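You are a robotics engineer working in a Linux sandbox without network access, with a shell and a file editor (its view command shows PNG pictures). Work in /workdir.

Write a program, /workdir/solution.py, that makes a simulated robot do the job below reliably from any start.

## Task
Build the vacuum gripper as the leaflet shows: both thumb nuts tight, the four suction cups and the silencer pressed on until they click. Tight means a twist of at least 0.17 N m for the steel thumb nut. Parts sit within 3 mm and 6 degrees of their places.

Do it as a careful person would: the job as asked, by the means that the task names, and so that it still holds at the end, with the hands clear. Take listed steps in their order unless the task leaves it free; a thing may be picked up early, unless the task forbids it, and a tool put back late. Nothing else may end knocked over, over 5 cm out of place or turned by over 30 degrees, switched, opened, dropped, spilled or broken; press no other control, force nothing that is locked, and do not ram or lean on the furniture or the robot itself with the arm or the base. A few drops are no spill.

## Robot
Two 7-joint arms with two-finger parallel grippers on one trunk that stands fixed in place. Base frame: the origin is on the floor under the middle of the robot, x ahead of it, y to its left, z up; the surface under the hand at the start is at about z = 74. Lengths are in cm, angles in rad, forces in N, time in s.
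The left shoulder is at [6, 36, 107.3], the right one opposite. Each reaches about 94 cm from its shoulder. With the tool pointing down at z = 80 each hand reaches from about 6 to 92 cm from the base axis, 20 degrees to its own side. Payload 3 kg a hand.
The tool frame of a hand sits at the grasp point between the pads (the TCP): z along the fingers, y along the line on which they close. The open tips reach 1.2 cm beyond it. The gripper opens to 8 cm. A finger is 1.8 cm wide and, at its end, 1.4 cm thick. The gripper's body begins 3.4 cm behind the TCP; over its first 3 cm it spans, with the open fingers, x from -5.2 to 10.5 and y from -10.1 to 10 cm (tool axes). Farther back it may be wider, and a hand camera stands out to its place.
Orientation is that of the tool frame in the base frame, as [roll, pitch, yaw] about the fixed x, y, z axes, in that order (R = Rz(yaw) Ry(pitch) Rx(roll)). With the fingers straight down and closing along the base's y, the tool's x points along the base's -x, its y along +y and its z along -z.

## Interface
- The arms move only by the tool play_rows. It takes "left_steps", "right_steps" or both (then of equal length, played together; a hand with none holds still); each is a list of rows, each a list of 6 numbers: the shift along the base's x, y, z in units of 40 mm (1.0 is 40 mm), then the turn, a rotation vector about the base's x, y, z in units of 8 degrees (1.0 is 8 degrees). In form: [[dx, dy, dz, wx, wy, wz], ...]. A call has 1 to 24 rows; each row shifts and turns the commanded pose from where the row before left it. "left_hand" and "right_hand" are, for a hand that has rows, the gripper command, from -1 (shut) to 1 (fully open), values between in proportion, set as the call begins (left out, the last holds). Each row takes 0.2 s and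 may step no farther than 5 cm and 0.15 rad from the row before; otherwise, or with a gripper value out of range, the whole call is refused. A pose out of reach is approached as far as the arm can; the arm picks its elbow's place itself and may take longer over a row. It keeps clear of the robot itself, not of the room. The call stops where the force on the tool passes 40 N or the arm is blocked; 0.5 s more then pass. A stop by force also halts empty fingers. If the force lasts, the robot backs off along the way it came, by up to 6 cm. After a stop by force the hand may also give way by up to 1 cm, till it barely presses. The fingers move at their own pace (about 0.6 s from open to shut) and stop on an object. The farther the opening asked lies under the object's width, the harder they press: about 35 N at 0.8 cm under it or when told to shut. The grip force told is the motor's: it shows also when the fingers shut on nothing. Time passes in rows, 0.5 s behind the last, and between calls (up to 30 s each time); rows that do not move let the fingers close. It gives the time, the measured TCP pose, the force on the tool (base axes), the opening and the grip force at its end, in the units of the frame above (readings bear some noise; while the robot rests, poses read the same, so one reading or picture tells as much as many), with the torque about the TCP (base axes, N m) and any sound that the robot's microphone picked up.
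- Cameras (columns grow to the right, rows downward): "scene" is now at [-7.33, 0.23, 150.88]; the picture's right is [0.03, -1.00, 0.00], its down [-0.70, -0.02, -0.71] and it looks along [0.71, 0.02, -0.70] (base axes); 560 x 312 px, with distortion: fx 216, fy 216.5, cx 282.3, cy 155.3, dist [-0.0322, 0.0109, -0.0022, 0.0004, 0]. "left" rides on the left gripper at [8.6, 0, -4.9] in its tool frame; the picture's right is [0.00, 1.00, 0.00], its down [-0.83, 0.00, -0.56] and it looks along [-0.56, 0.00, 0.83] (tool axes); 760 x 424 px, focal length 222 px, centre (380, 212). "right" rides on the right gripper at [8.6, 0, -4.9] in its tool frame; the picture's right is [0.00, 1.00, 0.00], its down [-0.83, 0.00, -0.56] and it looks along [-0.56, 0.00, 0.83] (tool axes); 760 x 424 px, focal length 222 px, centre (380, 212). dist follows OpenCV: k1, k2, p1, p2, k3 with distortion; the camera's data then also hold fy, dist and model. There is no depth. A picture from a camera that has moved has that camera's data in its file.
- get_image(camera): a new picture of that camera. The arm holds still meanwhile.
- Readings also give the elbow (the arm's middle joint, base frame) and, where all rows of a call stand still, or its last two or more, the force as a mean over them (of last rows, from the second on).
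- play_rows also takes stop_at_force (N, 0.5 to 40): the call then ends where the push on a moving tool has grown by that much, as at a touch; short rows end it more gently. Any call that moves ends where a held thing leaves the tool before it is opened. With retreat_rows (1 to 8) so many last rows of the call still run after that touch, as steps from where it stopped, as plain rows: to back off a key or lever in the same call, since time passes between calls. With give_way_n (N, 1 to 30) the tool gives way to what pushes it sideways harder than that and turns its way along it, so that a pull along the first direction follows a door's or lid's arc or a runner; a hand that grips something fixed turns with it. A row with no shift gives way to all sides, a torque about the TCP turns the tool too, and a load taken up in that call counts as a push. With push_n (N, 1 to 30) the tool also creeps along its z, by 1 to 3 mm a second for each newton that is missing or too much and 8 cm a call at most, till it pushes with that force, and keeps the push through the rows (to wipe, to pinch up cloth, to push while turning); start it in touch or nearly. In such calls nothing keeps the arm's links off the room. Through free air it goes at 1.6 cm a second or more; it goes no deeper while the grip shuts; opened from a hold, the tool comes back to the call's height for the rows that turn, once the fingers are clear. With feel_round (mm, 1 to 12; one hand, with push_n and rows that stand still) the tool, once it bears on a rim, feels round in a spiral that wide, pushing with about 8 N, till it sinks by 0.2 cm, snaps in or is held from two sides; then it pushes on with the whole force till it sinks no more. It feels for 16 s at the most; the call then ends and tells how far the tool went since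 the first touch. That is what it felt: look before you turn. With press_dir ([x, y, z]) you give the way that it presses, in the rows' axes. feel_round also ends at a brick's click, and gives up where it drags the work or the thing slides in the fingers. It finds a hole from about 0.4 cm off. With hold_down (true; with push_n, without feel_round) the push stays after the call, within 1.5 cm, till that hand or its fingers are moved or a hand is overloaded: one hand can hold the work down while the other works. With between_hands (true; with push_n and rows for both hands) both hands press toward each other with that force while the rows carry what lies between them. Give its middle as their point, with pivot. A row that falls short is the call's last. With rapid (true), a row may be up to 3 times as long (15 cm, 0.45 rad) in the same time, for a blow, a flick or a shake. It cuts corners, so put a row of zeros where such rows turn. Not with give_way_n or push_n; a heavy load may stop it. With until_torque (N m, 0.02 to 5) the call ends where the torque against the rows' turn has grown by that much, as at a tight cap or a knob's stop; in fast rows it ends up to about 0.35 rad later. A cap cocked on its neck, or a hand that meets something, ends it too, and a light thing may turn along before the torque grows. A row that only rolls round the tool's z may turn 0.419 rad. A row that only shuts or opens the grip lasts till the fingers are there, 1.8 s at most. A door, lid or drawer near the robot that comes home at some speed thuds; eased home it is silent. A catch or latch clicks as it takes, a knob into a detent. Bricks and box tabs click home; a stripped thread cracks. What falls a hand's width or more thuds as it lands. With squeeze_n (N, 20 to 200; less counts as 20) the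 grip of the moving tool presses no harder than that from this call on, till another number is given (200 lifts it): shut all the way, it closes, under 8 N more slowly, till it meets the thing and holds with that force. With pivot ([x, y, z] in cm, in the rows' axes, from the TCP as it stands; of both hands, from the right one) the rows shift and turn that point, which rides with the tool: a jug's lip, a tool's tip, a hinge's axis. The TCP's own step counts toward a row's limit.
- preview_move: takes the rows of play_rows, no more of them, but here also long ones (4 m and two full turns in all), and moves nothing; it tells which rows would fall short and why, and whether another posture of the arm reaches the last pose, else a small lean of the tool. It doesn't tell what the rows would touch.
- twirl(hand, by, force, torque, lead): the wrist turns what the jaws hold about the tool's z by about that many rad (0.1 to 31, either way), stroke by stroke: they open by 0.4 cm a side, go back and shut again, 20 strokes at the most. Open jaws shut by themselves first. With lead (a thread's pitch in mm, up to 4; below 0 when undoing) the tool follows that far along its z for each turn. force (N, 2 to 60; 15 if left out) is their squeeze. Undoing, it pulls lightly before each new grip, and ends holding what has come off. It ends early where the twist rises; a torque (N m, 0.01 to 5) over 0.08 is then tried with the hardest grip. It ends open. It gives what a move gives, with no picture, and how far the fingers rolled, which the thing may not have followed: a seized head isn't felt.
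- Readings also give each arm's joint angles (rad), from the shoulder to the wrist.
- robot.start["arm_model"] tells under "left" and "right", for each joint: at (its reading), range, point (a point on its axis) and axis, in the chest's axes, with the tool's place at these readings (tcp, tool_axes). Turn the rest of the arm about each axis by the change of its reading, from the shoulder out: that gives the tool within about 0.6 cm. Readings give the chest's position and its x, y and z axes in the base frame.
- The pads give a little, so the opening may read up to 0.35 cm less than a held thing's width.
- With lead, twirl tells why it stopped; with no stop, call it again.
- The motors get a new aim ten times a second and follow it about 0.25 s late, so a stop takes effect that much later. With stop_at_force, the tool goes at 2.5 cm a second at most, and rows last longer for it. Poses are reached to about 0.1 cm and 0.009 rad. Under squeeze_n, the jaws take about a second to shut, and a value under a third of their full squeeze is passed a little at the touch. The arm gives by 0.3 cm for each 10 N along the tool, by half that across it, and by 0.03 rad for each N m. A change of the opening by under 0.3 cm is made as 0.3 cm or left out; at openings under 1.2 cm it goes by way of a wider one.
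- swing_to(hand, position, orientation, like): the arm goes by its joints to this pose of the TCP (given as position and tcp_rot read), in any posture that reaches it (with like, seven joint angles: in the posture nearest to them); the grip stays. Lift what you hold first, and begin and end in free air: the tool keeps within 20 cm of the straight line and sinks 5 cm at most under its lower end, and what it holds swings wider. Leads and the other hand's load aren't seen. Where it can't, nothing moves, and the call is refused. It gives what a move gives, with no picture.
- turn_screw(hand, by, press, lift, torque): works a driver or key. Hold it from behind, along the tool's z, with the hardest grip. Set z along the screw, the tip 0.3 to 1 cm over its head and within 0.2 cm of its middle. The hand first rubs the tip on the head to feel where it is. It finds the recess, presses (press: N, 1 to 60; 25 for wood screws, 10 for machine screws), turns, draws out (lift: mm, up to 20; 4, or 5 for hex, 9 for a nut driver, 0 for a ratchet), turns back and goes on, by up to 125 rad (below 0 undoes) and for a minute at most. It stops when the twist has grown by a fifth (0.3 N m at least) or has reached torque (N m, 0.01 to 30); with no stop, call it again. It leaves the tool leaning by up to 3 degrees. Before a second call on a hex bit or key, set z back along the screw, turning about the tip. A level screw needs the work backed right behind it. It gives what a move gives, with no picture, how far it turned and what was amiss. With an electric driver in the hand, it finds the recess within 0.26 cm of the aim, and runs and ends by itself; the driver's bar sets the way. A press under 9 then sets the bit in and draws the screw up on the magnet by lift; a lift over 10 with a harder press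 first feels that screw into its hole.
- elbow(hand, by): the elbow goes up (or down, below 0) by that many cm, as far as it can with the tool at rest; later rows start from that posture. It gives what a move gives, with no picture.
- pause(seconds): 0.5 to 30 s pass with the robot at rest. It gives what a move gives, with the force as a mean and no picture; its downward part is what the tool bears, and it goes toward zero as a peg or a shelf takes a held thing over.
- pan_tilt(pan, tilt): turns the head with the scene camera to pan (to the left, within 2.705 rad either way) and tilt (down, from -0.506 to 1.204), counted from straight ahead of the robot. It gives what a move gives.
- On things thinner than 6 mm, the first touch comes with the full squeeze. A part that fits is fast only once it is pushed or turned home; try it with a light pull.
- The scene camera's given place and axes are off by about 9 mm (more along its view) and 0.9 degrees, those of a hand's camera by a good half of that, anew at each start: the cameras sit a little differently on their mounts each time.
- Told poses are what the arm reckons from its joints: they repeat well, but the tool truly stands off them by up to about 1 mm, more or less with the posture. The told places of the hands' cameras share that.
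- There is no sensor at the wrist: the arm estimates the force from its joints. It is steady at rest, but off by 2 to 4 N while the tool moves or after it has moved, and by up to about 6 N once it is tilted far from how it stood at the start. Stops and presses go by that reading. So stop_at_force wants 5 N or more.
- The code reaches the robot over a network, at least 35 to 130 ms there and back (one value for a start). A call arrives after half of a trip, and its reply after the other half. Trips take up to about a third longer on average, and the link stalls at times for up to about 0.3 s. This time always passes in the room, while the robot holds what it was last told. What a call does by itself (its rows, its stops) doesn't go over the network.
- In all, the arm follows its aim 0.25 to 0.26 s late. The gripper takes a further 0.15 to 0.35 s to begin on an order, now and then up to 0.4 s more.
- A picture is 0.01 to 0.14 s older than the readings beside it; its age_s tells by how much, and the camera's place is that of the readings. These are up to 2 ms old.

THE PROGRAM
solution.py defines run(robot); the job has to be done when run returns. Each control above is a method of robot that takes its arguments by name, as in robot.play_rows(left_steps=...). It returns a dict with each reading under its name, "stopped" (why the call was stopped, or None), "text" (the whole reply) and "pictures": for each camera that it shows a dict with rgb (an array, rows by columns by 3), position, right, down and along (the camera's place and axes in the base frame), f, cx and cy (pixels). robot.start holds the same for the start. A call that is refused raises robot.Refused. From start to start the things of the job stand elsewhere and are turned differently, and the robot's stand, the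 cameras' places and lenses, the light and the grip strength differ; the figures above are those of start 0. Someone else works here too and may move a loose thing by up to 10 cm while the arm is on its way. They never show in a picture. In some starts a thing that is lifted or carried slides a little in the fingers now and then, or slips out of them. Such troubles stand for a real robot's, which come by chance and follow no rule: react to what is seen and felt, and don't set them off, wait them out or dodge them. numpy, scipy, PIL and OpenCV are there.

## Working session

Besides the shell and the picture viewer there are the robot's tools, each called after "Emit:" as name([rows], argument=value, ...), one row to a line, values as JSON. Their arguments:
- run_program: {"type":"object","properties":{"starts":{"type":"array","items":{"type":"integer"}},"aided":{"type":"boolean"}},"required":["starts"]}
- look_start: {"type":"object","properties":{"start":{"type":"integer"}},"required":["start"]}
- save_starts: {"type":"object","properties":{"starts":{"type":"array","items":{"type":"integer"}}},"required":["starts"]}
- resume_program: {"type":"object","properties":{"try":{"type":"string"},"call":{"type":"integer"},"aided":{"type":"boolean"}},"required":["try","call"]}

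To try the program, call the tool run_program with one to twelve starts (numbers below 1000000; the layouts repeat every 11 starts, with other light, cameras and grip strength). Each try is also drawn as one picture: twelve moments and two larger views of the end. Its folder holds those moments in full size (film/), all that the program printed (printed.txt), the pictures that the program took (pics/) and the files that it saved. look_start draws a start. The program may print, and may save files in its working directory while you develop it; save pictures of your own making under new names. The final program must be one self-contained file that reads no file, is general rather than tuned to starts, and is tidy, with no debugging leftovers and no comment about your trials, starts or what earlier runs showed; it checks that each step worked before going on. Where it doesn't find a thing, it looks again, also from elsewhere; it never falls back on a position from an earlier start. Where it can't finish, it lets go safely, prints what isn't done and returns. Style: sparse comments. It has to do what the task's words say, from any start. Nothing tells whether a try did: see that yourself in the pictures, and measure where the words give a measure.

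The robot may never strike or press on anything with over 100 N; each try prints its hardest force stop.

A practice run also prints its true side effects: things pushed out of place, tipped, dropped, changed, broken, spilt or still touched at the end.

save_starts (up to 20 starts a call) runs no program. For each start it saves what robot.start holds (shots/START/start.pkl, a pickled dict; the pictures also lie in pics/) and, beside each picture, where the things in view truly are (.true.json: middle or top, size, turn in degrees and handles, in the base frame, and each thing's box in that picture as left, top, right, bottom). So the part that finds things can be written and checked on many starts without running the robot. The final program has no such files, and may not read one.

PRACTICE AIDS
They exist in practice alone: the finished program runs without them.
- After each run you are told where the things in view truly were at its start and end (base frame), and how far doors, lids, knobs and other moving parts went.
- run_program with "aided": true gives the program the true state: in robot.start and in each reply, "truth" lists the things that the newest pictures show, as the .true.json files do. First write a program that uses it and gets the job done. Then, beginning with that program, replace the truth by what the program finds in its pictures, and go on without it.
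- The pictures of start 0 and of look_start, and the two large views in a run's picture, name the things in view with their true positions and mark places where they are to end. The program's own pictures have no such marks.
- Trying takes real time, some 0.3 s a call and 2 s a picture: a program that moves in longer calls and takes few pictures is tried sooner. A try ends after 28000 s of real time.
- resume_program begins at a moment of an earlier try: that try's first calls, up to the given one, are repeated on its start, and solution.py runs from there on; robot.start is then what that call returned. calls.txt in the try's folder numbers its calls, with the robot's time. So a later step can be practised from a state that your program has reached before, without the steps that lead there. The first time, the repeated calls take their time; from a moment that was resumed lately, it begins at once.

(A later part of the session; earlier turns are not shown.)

```bash
cd /workdir; wc -l dev/p*.py solution.py
```

```text
   251 dev/p1_motion.py
   183 dev/p2_shapes.py
   200 dev/p3_vision.py
   278 dev/p4_find.py
   220 dev/p5_plan.py
   410 dev/p6_job.py
    30 dev/plot.py
  1588 solution.py
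  3160 total
```

```bash
cd /workdir/dev; cat p1_motion.py; cat p6_job.py
```

```text
"""Builds the vacuum gripper: stems, clamp bars, thumb nuts, suction cups, silencer. Lengths in cm."""
import heapq
import itertools

import cv2
import numpy as np
from scipy import ndimage
from scipy.optimize import least_squares
from scipy.spatial.transform import Rotation

X, Y, Z = np.eye(3)
DOWN = np.diag([-1.0, 1.0, -1.0])
SIDES = ("left", "right")
TABLE = 74.0
TIP = 1.2
WRIST = 6.5


class Trouble(Exception):
    """A step went wrong; the bench is looked over again before going on."""


# ---------------------------------------------------------------- geometry

def unit(v):
    return v / np.maximum(np.linalg.norm(v, axis=-1, keepdims=True), 1e-9)


def rot(v):
    return cv2.Rodrigues(np.asarray(v, float))[0]


def rotvec(R):
    return Rotation.from_matrix(R).as_rotvec()


def pose(R=np.eye(3), p=(0, 0, 0)):
    T = np.eye(4)
    T[:3, :3], T[:3, 3] = R, p
    return T


def inv(T):
    return pose(T[:3, :3].T, -T[:3, :3].T @ T[:3, 3])


def apply(T, points):
    return np.asarray(points, float) @ T[:3, :3].T + T[:3, 3]


def shifted(T, d):
    return pose(T[:3, :3], T[:3, 3] + d)


def at_height(T, z):
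    return shifted(T, Z * (z - T[2, 3]))


def backed(T, d):
    return shifted(T, -d * T[:3, 2])


def turned(T, v, about):
    R = rot(v)
    return pose(R @ T[:3, :3], R @ (T[:3, 3] - about) + about)


def swing(a, b):
    """Rotation vector of the shortest turn from direction a to b."""
    c = np.cross(a, b)
    return unit(c) * np.arctan2(np.linalg.norm(c), a @ b)


def tool(p, yaw=0.0, pitch=0.0, roll=0.0):
    """Tool pose; a pitch above 0 lowers the camera's side."""
    return pose(rot(Z * yaw) @ rot(-Y * pitch) @ rot(X * roll) @ DOWN, p)


def wrap(a):
    return (a + np.pi) % (2 * np.pi) - np.pi


# ---------------------------------------------------------------- arms

class Arm:
    def __init__(self, bot, side):
        start = bot.robot.start
        model = start["arm_model"][side]
        points, z = np.array(model["point"]), np.array(model["tool_axes"])[2]
        hand = np.array(model["tcp"]) - points[4]
        self.bot, self.side = bot, side
        self.shoulder = np.array(start["chest position"]) + points[1]
        self.out = np.sign(self.shoulder[1])
        self.span = np.linalg.norm(points[3] - points[1]) + np.linalg.norm(points[4] - points[3])
        self.drop = hand @ z
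        self.offset = np.linalg.norm(hand - self.drop * z)
        self.sense = -np.sign(np.array(model["axis"][6]) @ z)
        self.limits = model["range"][6]
        self.stroke = self.limits[1] - self.limits[0] - 0.5
        self.rest = tool([58, 54 * self.out, 95])
        self.camera = Camera()
        self.posture = start[f"{side}_joint angles"]
        self.width = 8.0
        self.held = None

    def read(self, name):
        return self.bot.reading[f"{self.side}_{name}"]

    @property
    def pose(self):
        return pose(Rotation.from_euler("xyz", self.read("tcp_rot")).as_matrix(), self.read("position"))

    @property
    def parked(self):
        return np.linalg.norm(self.pose[:3, 3] - self.rest[:3, 3]) < 2

    @property
    def twisted(self):
        """Whether the upper arm has turned far from its first posture."""
        return abs(self.read("joint angles")[2] - self.posture[2]) > 1.1

    def wrist(self, T):
        """Wrist point, reach to spare and last joint's angle for tool poses T."""
        z = T[..., :3, 2]
        flange = T[..., :3, 3] - self.drop * z
        u = flange - self.shoulder
        u = unit(u - z * (u * z).sum(-1, keepdims=True))
        point = flange - self.offset * u
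        x = -T[..., :3, 0]
        angle = self.sense * np.arctan2((np.cross(u, x) * -z).sum(-1), (u * x).sum(-1))
        middle = np.mean(self.limits)
        return point, self.span - np.linalg.norm(point - self.shoulder, axis=-1), wrap(angle - middle) + middle

    def strain(self, T, spare=0.8):
        """A cost for tool poses T that grows toward the arm's limits and is infinite beyond them."""
        _, left, angle = self.wrist(T)
        room = np.minimum(angle - self.limits[0], self.limits[1] - angle)
        cost = 0.6 * np.maximum(2.5 - left, 0) + 3 * np.maximum(0.8 - left, 0) + np.maximum(0.7 - room, 0)
        return np.where((left > spare) & (room > 0.2) & (T[..., 1, 3] * self.out > -21), cost, np.inf)

    def gets_to(self, points, spare=1.2):
        """Whether the tool reaches these points while it points down."""
        T = np.broadcast_to(tool((0, 0, 0)), (*points.shape[:-1], 4, 4)).copy()
        T[..., :3, 3] = points
        return (self.wrist(T)[1] > spare) & (points[..., 1] * self.out > -20)

    def between(self, A, B, step=4.8, turn=0.4):
        """Poses from A to B, rolling the way round that the last joint allows."""
        lean = swing(A[:3, 2], B[:3, 2])
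        rest = A[:3, :3].T @ rot(-lean) @ B[:3, :3]
        roll = np.arctan2(rest[1, 0], rest[0, 0])
        if abs(roll) > 0.3:
            wanted = self.sense * (self.wrist(A)[2] - self.wrist(B)[2])
            roll = wanted + wrap(roll - wanted)
        shift = B[:3, 3] - A[:3, 3]
        n = max(1, int(np.ceil(max(np.linalg.norm(shift) / step, np.hypot(roll, np.linalg.norm(lean)) / turn))))
        return [pose(rot(lean * f) @ A[:3, :3] @ rot(Z * roll * f), A[:3, 3] + shift * f)
                for f in np.arange(1, n + 1) / n]

    def route(self, *goals, step=4.8, wait=0, settle=0):
        """Poses through the goals, with a short rest at each corner."""
        poses = [self.pose] * (1 + wait)
        for goal in goals:
            if len(poses) > 1 + wait and np.allclose(goal, poses[-1], atol=0.02):
                continue
            poses += [poses[-1]] * (len(poses) > 1 + wait) + self.between(poses[-1], goal, step)
        return poses + [poses[-1]] * settle

    def move(self, *goals, width=None, step=4.8, wait=0, settle=0, **options):
        return self.bot.play({self: self.route(*goals, step=step, wait=wait, settle=settle)}, {self: width}, **options)

    def shift(self, d, **options):
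        return self.move(shifted(self.pose, d), **options)

    def stroke_left(self, T):
        """How far the upright tool can still turn clockwise from T."""
        return self.sense * (self.wrist(T)[2] - np.mean(self.limits)) + self.stroke / 2

    def twist(self, angle, push):
        """Shuts the fingers, bears down and turns clockwise."""
        T, n = shifted(self.pose, -push * Z), int(np.ceil(angle / 0.4))
        turns = [turned(T, -Z * angle * k / n, T[:3, 3]) for k in range(n + 1)]
        return self.bot.play({self: [self.pose] * 5 + turns + turns[-1:] * 2}, {self: 0}, rapid=False)

    def swing_to(self, T):
        """Goes to a pose in free air by the joints, back into the first posture."""
        angles = Rotation.from_matrix(T[:3, :3]).as_euler("xyz").tolist()
        self.bot.note(self.bot.robot.swing_to(hand=self.side, position=T[:3, 3].tolist(), orientation=angles,
                                              like=self.posture))

    def trim(self, goal):
        """Takes out what the last move missed of its goal."""
        for _ in range(2):
            error = inv(self.pose) @ goal
            if np.linalg.norm(error[:3, 3]) > 0.035 or np.linalg.norm(rotvec(error[:3, :3])) > 0.008:
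                self.move(goal, settle=1)

    def grip(self, width):
        self.move(width=width, wait=1)
        return self.read("opening")

    def look(self):
        picture = self.bot.robot.get_image(camera=self.side)["pictures"][self.side]
        view = View(picture, self.camera, self.pose, self.read("opening"))
        keep(view, picture, self)  #dbg
        return view


class Bot:
    def __init__(self, robot):
        self.robot, self.reading = robot, robot.start
        self.arms = [Arm(self, side) for side in SIDES]
        self.sounds = ""

    def other(self, arm):
        return self.arms[arm is self.arms[0]]

    def note(self, reading):
        self.reading = reading
        self.sounds += " ".join(line for line in reading["text"].split("\n") if line.startswith("heard"))
        noted(self)  #dbg

    @staticmethod
    def rows(poses):
        return np.array([np.r_[(B[:3, 3] - A[:3, 3]) / 4, np.degrees(rotvec(B[:3, :3] @ A[:3, :3].T)) / 8]
                         for A, B in zip(poses, poses[1:])]).round(5)

    def can_play(self, arm, route):
        rows = self.rows(route[::len(route) // 24 + 1] + route[-1:])[:24]
        text = self.robot.preview_move(**{f"{arm.side}_steps": rows.tolist()})["text"]
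        self.calls += 1  #dbg
        if "short" in text: say(self, "  preview", arm.side, text[:300])  #dbg
        return "short" not in text

    def play(self, routes, widths=None, **options):
        """Runs the arms through their poses; returns why it stopped, if it did."""
        n = max(len(route) for route in routes.values())
        for first in range(0, n - 1, 24):
            call = {}
            for arm, route in routes.items():
                rows = self.rows((route + route[-1:] * (n - len(route)))[first:first + 25])
                call[f"{arm.side}_steps"] = rows.tolist()
                if np.radians(8) * np.linalg.norm(rows[:, 3:], axis=1).max() > 0.148:
                    call["rapid"] = True
                width = (widths or {}).get(arm)
                if width is not None and width != arm.width:
                    call[f"{arm.side}_hand"], arm.width = float(np.clip(width / 4 - 1, -1, 1)), width
            self.note(self.robot.play_rows(**{**call, **options}))
            if self.reading["stopped"]:
                return self.reading["stopped"]
        return None


# ---------------------------------------------------------------- the job

# Tool place (for the left hand), yaw and pitch of each picture; the second round is for what the first misses.
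SURVEYS = [[((62, 17, 96), 0, 0), ((66, 19, 93), 0, 0.4), ((69, 24, 93), 1.5, 0), ((70, 20, 92), 0, -0.3),
            ((76, 19, 93), -1.5, 0), ((76, 18, 93), -3.0, -0.15)],
           [((72, 44, 94), -1.5, 0), ((68, 46, 94), 0.5, 0.2), ((60, 42, 92), 0.3, -0.3), ((60, 16, 90), -1.5, -0.1)]]
DEPTH = {"stem": 0.8, "bar": 3.5, "nut": 1.6, "cup": 0.9, "silencer": 1.2}
LEAD = 0.1
TIGHT = 0.19
IN_HAND = (0.2, 0.1, 0.06, 0.005, 0.03, 0.01)
HANDED = (0.15, 0.1, 0.15, 0.005, 0.02, 0.01)


class Job:
    def __init__(self, robot):
        self.bot, self.bench = Bot(robot), Bench()
        self.plan = Planner(self.bot, self.bench)

    # ---- moving about

    def go(self, arm, *goals, **options):
        stop = arm.move(*goals, **options)
        self.check_hold(arm)
        miss = np.linalg.norm(arm.pose[:3, 3] - goals[-1][:3, 3])
        if stop or miss > 0.8:
            raise Trouble(f"the {arm.side} hand did not get there ({stop or 'out of reach'})")

    def check_hold(self, arm):
        if arm.held and arm.read("opening") < 0.4 * arm.held.width:
            kind, arm.held, self.bench.carried = arm.held.thing.kind, None, None
            raise Trouble(f"the {kind} slipped out of the fingers")

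    def above(self, arm, T):
        """The pose over T at which the hand and its load clear everything on the bench."""
        low = min(apply(T, corners(hand_boxes(arm.width)))[:, 2].min(), arm.wrist(T)[0][2] - WRIST)
        if arm.held:
            low = min(low, apply(T @ arm.held.hold, arm.held.thing.shape.cloud)[:, 2].min())
        tallest = max([t.cloud[:, 2].max() for t in self.bench.pieces()] if self.bench.manifold else [TABLE + 7])
        return shifted(T, Z * max(max(tallest + 1.4, TABLE + 6.2) - low, 0))

    @staticmethod
    def drawn_in(arm, T):
        """The pose near T at which the hand has room to turn."""
        out = (T[:3, 3] - arm.shoulder) * [1, 1, 0]
        return shifted(T, -unit(out) * max(np.linalg.norm(out) - 79, 0))

    def travel(self, arm, goal, width=None, settle=2):
        self.park(self.bot.other(arm))
        if arm.twisted:
            self.park(arm)
        here, there = self.above(arm, arm.pose), self.above(arm, goal)
        self.go(arm, here, self.drawn_in(arm, here), self.drawn_in(arm, there), there, width=width, settle=settle)

    def park(self, arm):
        if not arm.parked:
            here = self.above(arm, arm.pose)
            if arm.move(here, self.drawn_in(arm, here), arm.rest):
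                raise Trouble(f"the {arm.side} hand was stopped on its way back")
        if arm.twisted or not arm.parked:
            say(self.bot, "swing", arm.side, arm.pose[:3, 3], np.array(arm.read("joint angles")))  #dbg
            arm.swing_to(arm.rest)
        self.check_hold(arm)

    def survey(self):
        bot, views = self.bot, []
        for arm in bot.arms:
            if arm.pose[2, 3] < TABLE + 16 or arm.pose[1, 3] * arm.out < 15 or arm.twisted:
                self.park(arm)
        for stations in SURVEYS:
            for (x, y, z), yaw, pitch in stations:
                if bot.play({a: a.route(tool((x, y * a.out, z), yaw * a.out, pitch), settle=2) for a in bot.arms}):
                    raise Trouble("a hand was stopped on its way to look")
                views += [arm.look() for arm in bot.arms]
            for arm in bot.arms:
                self.check_hold(arm)
            if self.bench.update(views):
                break
        show(self)  #dbg
        if self.bench.manifold is None:
            raise Trouble("the manifold was not found")

    # ---- taking and leaving

    def take(self, grasp, slot=None):
        """Looks at a thing from above, lowers the open fingers round it and shuts them."""
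        arm, thing = grasp.arm, grasp.thing
        self.travel(arm, grasp.T, grasp.opening)
        before = thing.T
        refit([arm.look()], thing, self.bench.loose if thing.slots else self.bench.pieces(slot))
        say(self.bot, "take", thing.kind, arm.side, thing.middle, "seen", thing.support, thing.T[:3, 3] - before[:3, 3], grasp.T[:3, 2])  #dbg
        if thing.support < 0.5:
            raise Trouble(f"the {thing.kind} is not where it was")
        goal = thing.T @ inv(grasp.hold)
        self.go(arm, at_height(goal, arm.pose[2, 3]), goal, stop_at_force=10)
        actual = inv(arm.pose) @ thing.T
        self.shut(grasp)
        grasp.hold[[0, 2], 3] = actual[[0, 2], 3]

    def shut(self, grasp):
        opening = grasp.arm.grip(0)
        say(self.bot, "  opening", opening, grasp.arm.read("ft_force"))  #dbg
        if not 0.45 * grasp.width < opening < grasp.width + 0.4:
            grasp.arm.grip(max(grasp.opening, opening + 0.8))
            raise Trouble(f"the fingers did not close on the {grasp.thing.kind}")

    def pick(self, grasp):
        self.take(grasp)
        self.bench.loose.remove(grasp.thing)
        grasp.arm.held, self.bench.carried = grasp, grasp.thing

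    def set_down(self, arm, setting=None):
        grasp, thing = arm.held, arm.held.thing
        setting = setting or self.plan.spot(grasp, thing.T[:3, :3])
        if setting is None:
            raise Trouble(f"there is no free place for the {thing.kind}")
        goal = setting.thing.T @ inv(grasp.hold)
        self.travel(arm, goal, settle=0)
        self.go(arm, shifted(goal, 2.5 * Z))
        stop = arm.move(shifted(goal, -0.03 * Z), step=0.4, stop_at_force=7)
        self.check_hold(arm)
        say(self.bot, "set down", stop and "STOP", arm.pose[:3, 3] - goal[:3, 3], arm.read("ft_force"), goal[:3, 3])  #dbg
        if arm.pose[2, 3] > goal[2, 3] + 1.0:
            raise Trouble(f"something lies where the {thing.kind} was to go")
        thing.T = shifted(setting.thing.T, (arm.pose - goal)[:3, 3] * [1, 1, 0])
        arm.held = self.bench.carried = None
        self.bench.loose.append(thing)
        arm.grip(grasp.opening)

    def relay(self, things, avoid=np.zeros((0, 3))):
        """Moves the first of the things that can be moved to a better place."""
        for thing in things:
            if thing.moves < 3 and (found := self.plan.relay(thing, avoid)):
                thing.moves += 1
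                self.pick(found[0])
                self.set_down(found[0].arm, found[1])
                return True
        return False

    def hand_over(self, grasp):
        """Passes a part that lay or stood on its head to the other hand, which then holds it upright."""
        giver, taker, thing = grasp.arm, self.bot.other(grasp.arm), grasp.thing
        here = self.drawn_in(giver, at_height(giver.pose, 93))
        self.go(giver, at_height(giver.pose, 93), here)
        for A, B in self.plan.meetings(grasp)[:12]:
            if self.bot.can_play(giver, giver.route(A)):
                self.go(giver, A, settle=1)
                if self.bot.can_play(taker, taker.route(backed(B, 9), B)):
                    break
        else:
            raise Trouble(f"the hands cannot meet to turn the {thing.kind} up")
        say(self.bot, "hand over", A[:3, 2], B[:3, 2], A[:3, 1], A[:3, 3])  #dbg
        second = Grasp(taker, giver.pose @ inv(A) @ B, GRIPS[thing.kind][1], thing=thing)
        second.hold = inv(B) @ A @ grasp.hold
        self.go(taker, backed(second.T, 9), backed(second.T, 4), width=second.opening + 0.6, settle=1)
        try:
            taker.look()  #dbg
            self.go(taker, second.T, stop_at_force=8)
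            self.check_hold(giver)
            taker.trim(second.T)
            self.shut(second)
            giver.held, taker.held, thing.T = None, second, np.eye(4)
            giver.grip(grasp.opening + 0.6)
        finally:
            empty = giver if taker.held else taker
            empty.move(backed(empty.pose, 9))
            self.park(empty)
        self.check_hold(taker)

    def haul(self):
        """Pulls the manifold nearer, once its way is clear."""
        found = self.plan.haul()
        if not found:
            raise Trouble("the manifold cannot be brought within reach")
        grasp, shift, swept, blocking = found
        say(self.bot, "haul", shift, [t.kind for t in blocking])  #dbg
        if blocking:
            if not self.relay(blocking, swept):
                raise Trouble("the manifold's way cannot be cleared")
            return
        self.take(grasp)
        try:
            self.go(grasp.arm, shifted(grasp.arm.pose, shift), stop_at_force=20)
        finally:
            grasp.arm.grip(grasp.opening)
        self.survey()

    # ---- mounting

    def sight(self, arm, slot):
        """The tool pose that seats the held part, from one picture of both it and the manifold."""
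        bench, grasp, view = self.bench, arm.held, arm.look()
        shape = squashed(arm.read("opening")) if slot.kind == "cup" else None
        part = Thing(slot.kind, view.hand @ grasp.hold, shape)
        if shape:
            part.T = part.T @ pose(rot(Z * (heading(grasp.hold[1]) - np.pi / 2)))
        refit([view], bench.manifold, bench.loose + [part])
        if bench.manifold.support < 0.45:
            raise Trouble("the manifold is not where it was")
        kept = part.at(part.T)
        fit([view], {kept: np.zeros(6)}, bench.things(), reaches=(2,))
        fit([view], {part: HANDED if slot.kind == "silencer" else IN_HAND}, bench.things(), reaches=(8, 6, 4, 3, 2, 2), axes=view.hand[:3, :3])
        d = inv(view.hand) @ part.T  #dbg
        say(self.bot, "  sight", bench.manifold.support, kept.support, part.support, "in hand", d[:3, 3] - grasp.hold[:3, 3], rotvec(d[:3, :3] @ grasp.hold[:3, :3].T))  #dbg
        held, seat = kept.T, bench.seat(slot)
        if part.support > max(kept.support, 0.45):
            slid = np.linalg.norm(part.middle - kept.middle) > 0.25
            held = part.T if slid else shifted(part.T, (kept.middle - part.middle) / 2)
        if slot.kind != "bar":
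            seat = pose(rot(swing(held[:3, 2], Z)) @ held[:3, :3], seat[:3, 3])
        elif seat[:3, 0] @ held[:3, 0] < 0:
            seat = seat @ pose(rot(Z * np.pi))
        return seat @ inv(held) @ view.hand

    def insert(self, arm, goal):
        """Lowers the held part to the goal, feeling for the hole if it lands on a rim."""
        for reach in (2, 4, 0):
            arm.move(at_height(arm.pose, goal[2, 3] - 0.04), step=0.3, stop_at_force=7)
            say(self.bot, "  insert", self.bot.reading['stopped'] and "STOP", arm.pose[:3, 3] - goal[:3, 3], arm.read("ft_force"))  #dbg
            if arm.pose[2, 3] > goal[2, 3] + 0.3:
                arm.shift(-0.4 * Z, step=0.2)
                say(self.bot, "  leant", arm.pose[:3, 3] - goal[:3, 3], arm.read("ft_force"))  #dbg
            self.check_hold(arm)
            if arm.pose[2, 3] < goal[2, 3] + 0.35:
                return True
            if reach:
                arm.move(wait=3, push_n=8, feel_round=reach)
                say(self.bot, "  felt", arm.pose[:3, 3] - goal[:3, 3], arm.read("ft_force"), self.bot.reading["text"].split("clock")[0])  #dbg
                arm.shift(0.3 * Z)
        return False

    def mount(self, arm):
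        seating = self.plan.seating(arm.held, self.bench.next_slots())
        if seating is None:
            return self.set_down(arm)
        setting, slot = seating
        self.travel(arm, setting.T)
        goal = self.sight(arm, slot)
        hover = shifted(goal, Z * (DEPTH[slot.kind] + 0.6))
        self.go(arm, at_height(goal, arm.pose[2, 3]), hover, step=2, settle=2)
        goal = self.sight(arm, slot)
        arm.trim(at_height(goal, arm.pose[2, 3]))
        self.bot.sounds = ""
        if not self.insert(arm, shifted(goal, Z * CATCH[slot.kind])):
            arm.move(at_height(arm.pose, hover[2, 3]), step=0.5)
            raise Trouble(f"the {slot.kind} did not go in")
        grasp, slot.filled, slot.proud = arm.held, True, CATCH[slot.kind]
        arm.held = self.bench.carried = None
        self.fasten(grasp, slot)

    def refasten(self, slot):
        part, points = slot.part(self.bench.manifold), self.bench.obstacles(slot)
        grasp = next(self.plan.grasps(part, self.plan.servers(slot), points=points), None)
        if grasp is None:
            raise Trouble(f"the {slot.kind} cannot be gripped where it sits")
        self.take(grasp, slot)
        self.bot.sounds = ""
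        if slot.kind == "bar":
            self.insert(grasp.arm, shifted(grasp.arm.pose, -slot.proud * Z))
        self.fasten(grasp, slot)

    def fasten(self, grasp, slot):
        """Makes the gripped part fast, lets go and looks whether it sits."""
        arm, bench = grasp.arm, self.bench
        try:
            if slot.kind == "nut":
                slot.fast = self.tighten(grasp, slot)
            else:
                slot.fast = slot.kind in ("stem", "bar") or self.press(arm)
        finally:
            arm.grip(grasp.opening)
        slot.proud *= not slot.fast
        there = shifted(bench.manifold.T, ((arm.pose @ grasp.hold)[:3, 3] - bench.seat(slot)[:3, 3]) * [1, 1, 0])
        angles = np.r_[0, -0.07, 0.07, -0.07 * np.arange(2, 14)] if slot.kind == "nut" else (0, -0.05, 0.05)
        self.go(arm, self.above(arm, arm.pose), settle=1)
        view = arm.look()
        refit([view], bench.manifold, bench.loose, starts=[turned(there, Z * a, arm.pose[:3, 3]) for a in angles])
        if bench.manifold.support < 0.45:
            raise Trouble("the manifold has shifted")
        bench.inspect([view], slot)
        say(self.bot, "  sits", slot.filled, slot.fast, *self.bench.seen, "spin", heading((bench.manifold.T @ inv(there))[:, 0]))  #dbg
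        if not slot.fast:
            raise Trouble(f"the {slot.kind} does not sit as it should")

    def press(self, arm):
        """Pushes harder and harder, giving way sideways, till the part clicks."""
        force, sunk, stop = np.zeros(3), 0.0, None
        while "snap" not in self.bot.sounds and not stop and sunk < 3.6:
            step = 0.4 if force[2] < 24 else 0.25
            stop = arm.shift(0.015 * force * [1, 1, 0] - step * Z, step=0.15)
            force, sunk = np.array(arm.read("ft_force")), sunk + step
            say(self.bot, "  press", sunk, arm.pose[:3, 3], force, self.bot.sounds, stop)  #dbg
        arm.shift(Z * max(0.06 * force[2], 0.01), step=0.4)
        return "snap" in self.bot.sounds

    def tighten(self, grasp, slot):
        """Runs a nut down in long strokes, then turns it on in small steps till it holds enough twist."""
        arm, slot.proud = grasp.arm, max(slot.proud, 0)
        centre = at_height(arm.pose, self.bench.seat(slot)[2, 3] + GRIPS["nut"][0] + PAD)[:3, 3]
        free = slot.proud - (0.0 if slot.proud == CATCH["nut"] else LEAD)
        arm.grip(grasp.opening)
        for _ in range(24):
            angle = min(2 * np.pi * free / LEAD - 0.15, arm.stroke)
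            start = tool(centre + max(slot.proud, 0) * Z, heading(-arm.pose[:, 0]))
            start = turned(start, Z * max(min(max(angle, 0) + 1.5, arm.stroke) - arm.stroke_left(start), 0), centre)
            self.go(arm, start)
            twist = self.turn_nut(grasp, angle)
            sunk = LEAD * (arm.stroke_left(start) - arm.stroke_left(arm.pose)) / (2 * np.pi)
            slot.proud, free = slot.proud - sunk, free - sunk
            say(self.bot, "  stroke", 6 - slot.proud / LEAD, "twist", twist, arm.read("ft_force"))  #dbg
            if twist > TIGHT or slot.proud < -LEAD:
                return twist > TIGHT
        return False

    def turn_nut(self, grasp, free):
        """Turns by the free angle or, near the seat, step by step; returns the twist that the nut held."""
        arm, felt = grasp.arm, []
        idle = [arm.read("ft_torque")[2]]
        stop = arm.twist(free, 0.08) if free > 0.3 else arm.twist(0.1, 0.3)
        while free <= 0.3 and not stop and len(felt) < 14 and sum(t > idle[0] + TIGHT + 0.05 for t in felt) < 4:
            stop = arm.move(turned(arm.pose, -0.08 * Z, arm.pose[:3, 3]), settle=2)
            felt.append(arm.read("ft_torque")[2])
        if stop or arm.read("opening") < 0.8 * grasp.width:
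            raise Trouble("the fingers lost the nut")
        arm.grip(grasp.opening)
        idle.append(arm.read("ft_torque")[2])
        if felt: say(self.bot, "  felt twist", np.array(idle), np.array(felt) - np.mean(idle))  #dbg
        return sorted(felt)[-3] - np.mean(idle) if felt else 0.0

    # ---- the order of the work

    def step(self):
        """Does the next thing that brings the gripper nearer to being built."""
        bench, plan, slots = self.bench, self.plan, self.bench.next_slots()
        for arm in self.bot.arms:
            if arm.held:
                ready = arm.held.thing.kind == slots[0].kind == "silencer" and arm.held.thing.upright
                return self.mount(arm) if ready else self.set_down(arm)
        if not all(plan.servers(slot) for slot in bench.slots if not slot.fast):
            return self.haul()
        for slot in slots:
            if slot.filled:
                return self.refasten(slot)
        if not any(slot.filled for slot in bench.slots) and self.relay(filter(plan.walled_in, bench.loose)):
            return None
        parts = [thing for thing in bench.loose if thing.kind == slots[0].kind]
        strays = [thing for thing in bench.loose if bench.manifold.distance(thing.cloud).min() < 0.2]
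        if self.relay([thing for thing in strays if thing not in parts]):
            return None
        parts = [thing for thing in strays if thing in parts] or parts
        if not parts:
            raise Trouble(f"no {slots[0].kind} was found")
        if grasp := plan.direct(parts, slots):
            self.pick(grasp)
            return self.mount(grasp.arm)
        for part in parts:
            if part.toppled and (grasp := next(plan.grasps(part, plan.takers(part), by_end=True), None)):
                self.pick(grasp)
                return self.hand_over(grasp)
        near = [t for t in bench.loose if t not in parts and min(p.distance(t.cloud).min() for p in parts) < 9]
        if not self.relay(parts + near):
            raise Trouble(f"no way was found to take a {slots[0].kind}")
        return None

    def work(self):
        """Builds till a last look over the bench finds every part in its place."""
        self.survey()
        for _ in range(80):
            if not self.bench.next_slots():
                return
            self.step()
            if not self.bench.next_slots():
                self.survey()
        raise Trouble("the work is getting nowhere")

    def let_go(self, arm):
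        try:
            self.set_down(arm)
        except Trouble:
            if arm.held:
                arm.move(at_height(arm.pose, TABLE + TIP), step=0.5, stop_at_force=7)
                arm.grip(arm.held.opening)
                arm.held = None

    def finish(self):
        """Leaves nothing in the hands and takes them clear."""
        for arm in sorted(self.bot.arms, key=lambda a: a.held is None):
            try:
                if arm.held:
                    self.let_go(arm)
                self.park(arm)
            except (Trouble, self.bot.robot.Refused) as trouble:
                print(f"The {arm.side} hand could not be taken clear:", trouble)


def run(robot):
    job = Job(robot)
    for _ in range(6):
        try:
            job.work()
            break
        except (Trouble, robot.Refused) as trouble:
            print("Looking again:", trouble)
            say(job.bot, "TROUBLE", trouble)  #dbg
            job.plan.variety += 0.15
    job.finish()
    for slot in job.bench.slots:
        if not slot.fast:
            print(f"Not done: a {slot.kind} is not {'fast' if slot.filled else 'mounted'}")
```

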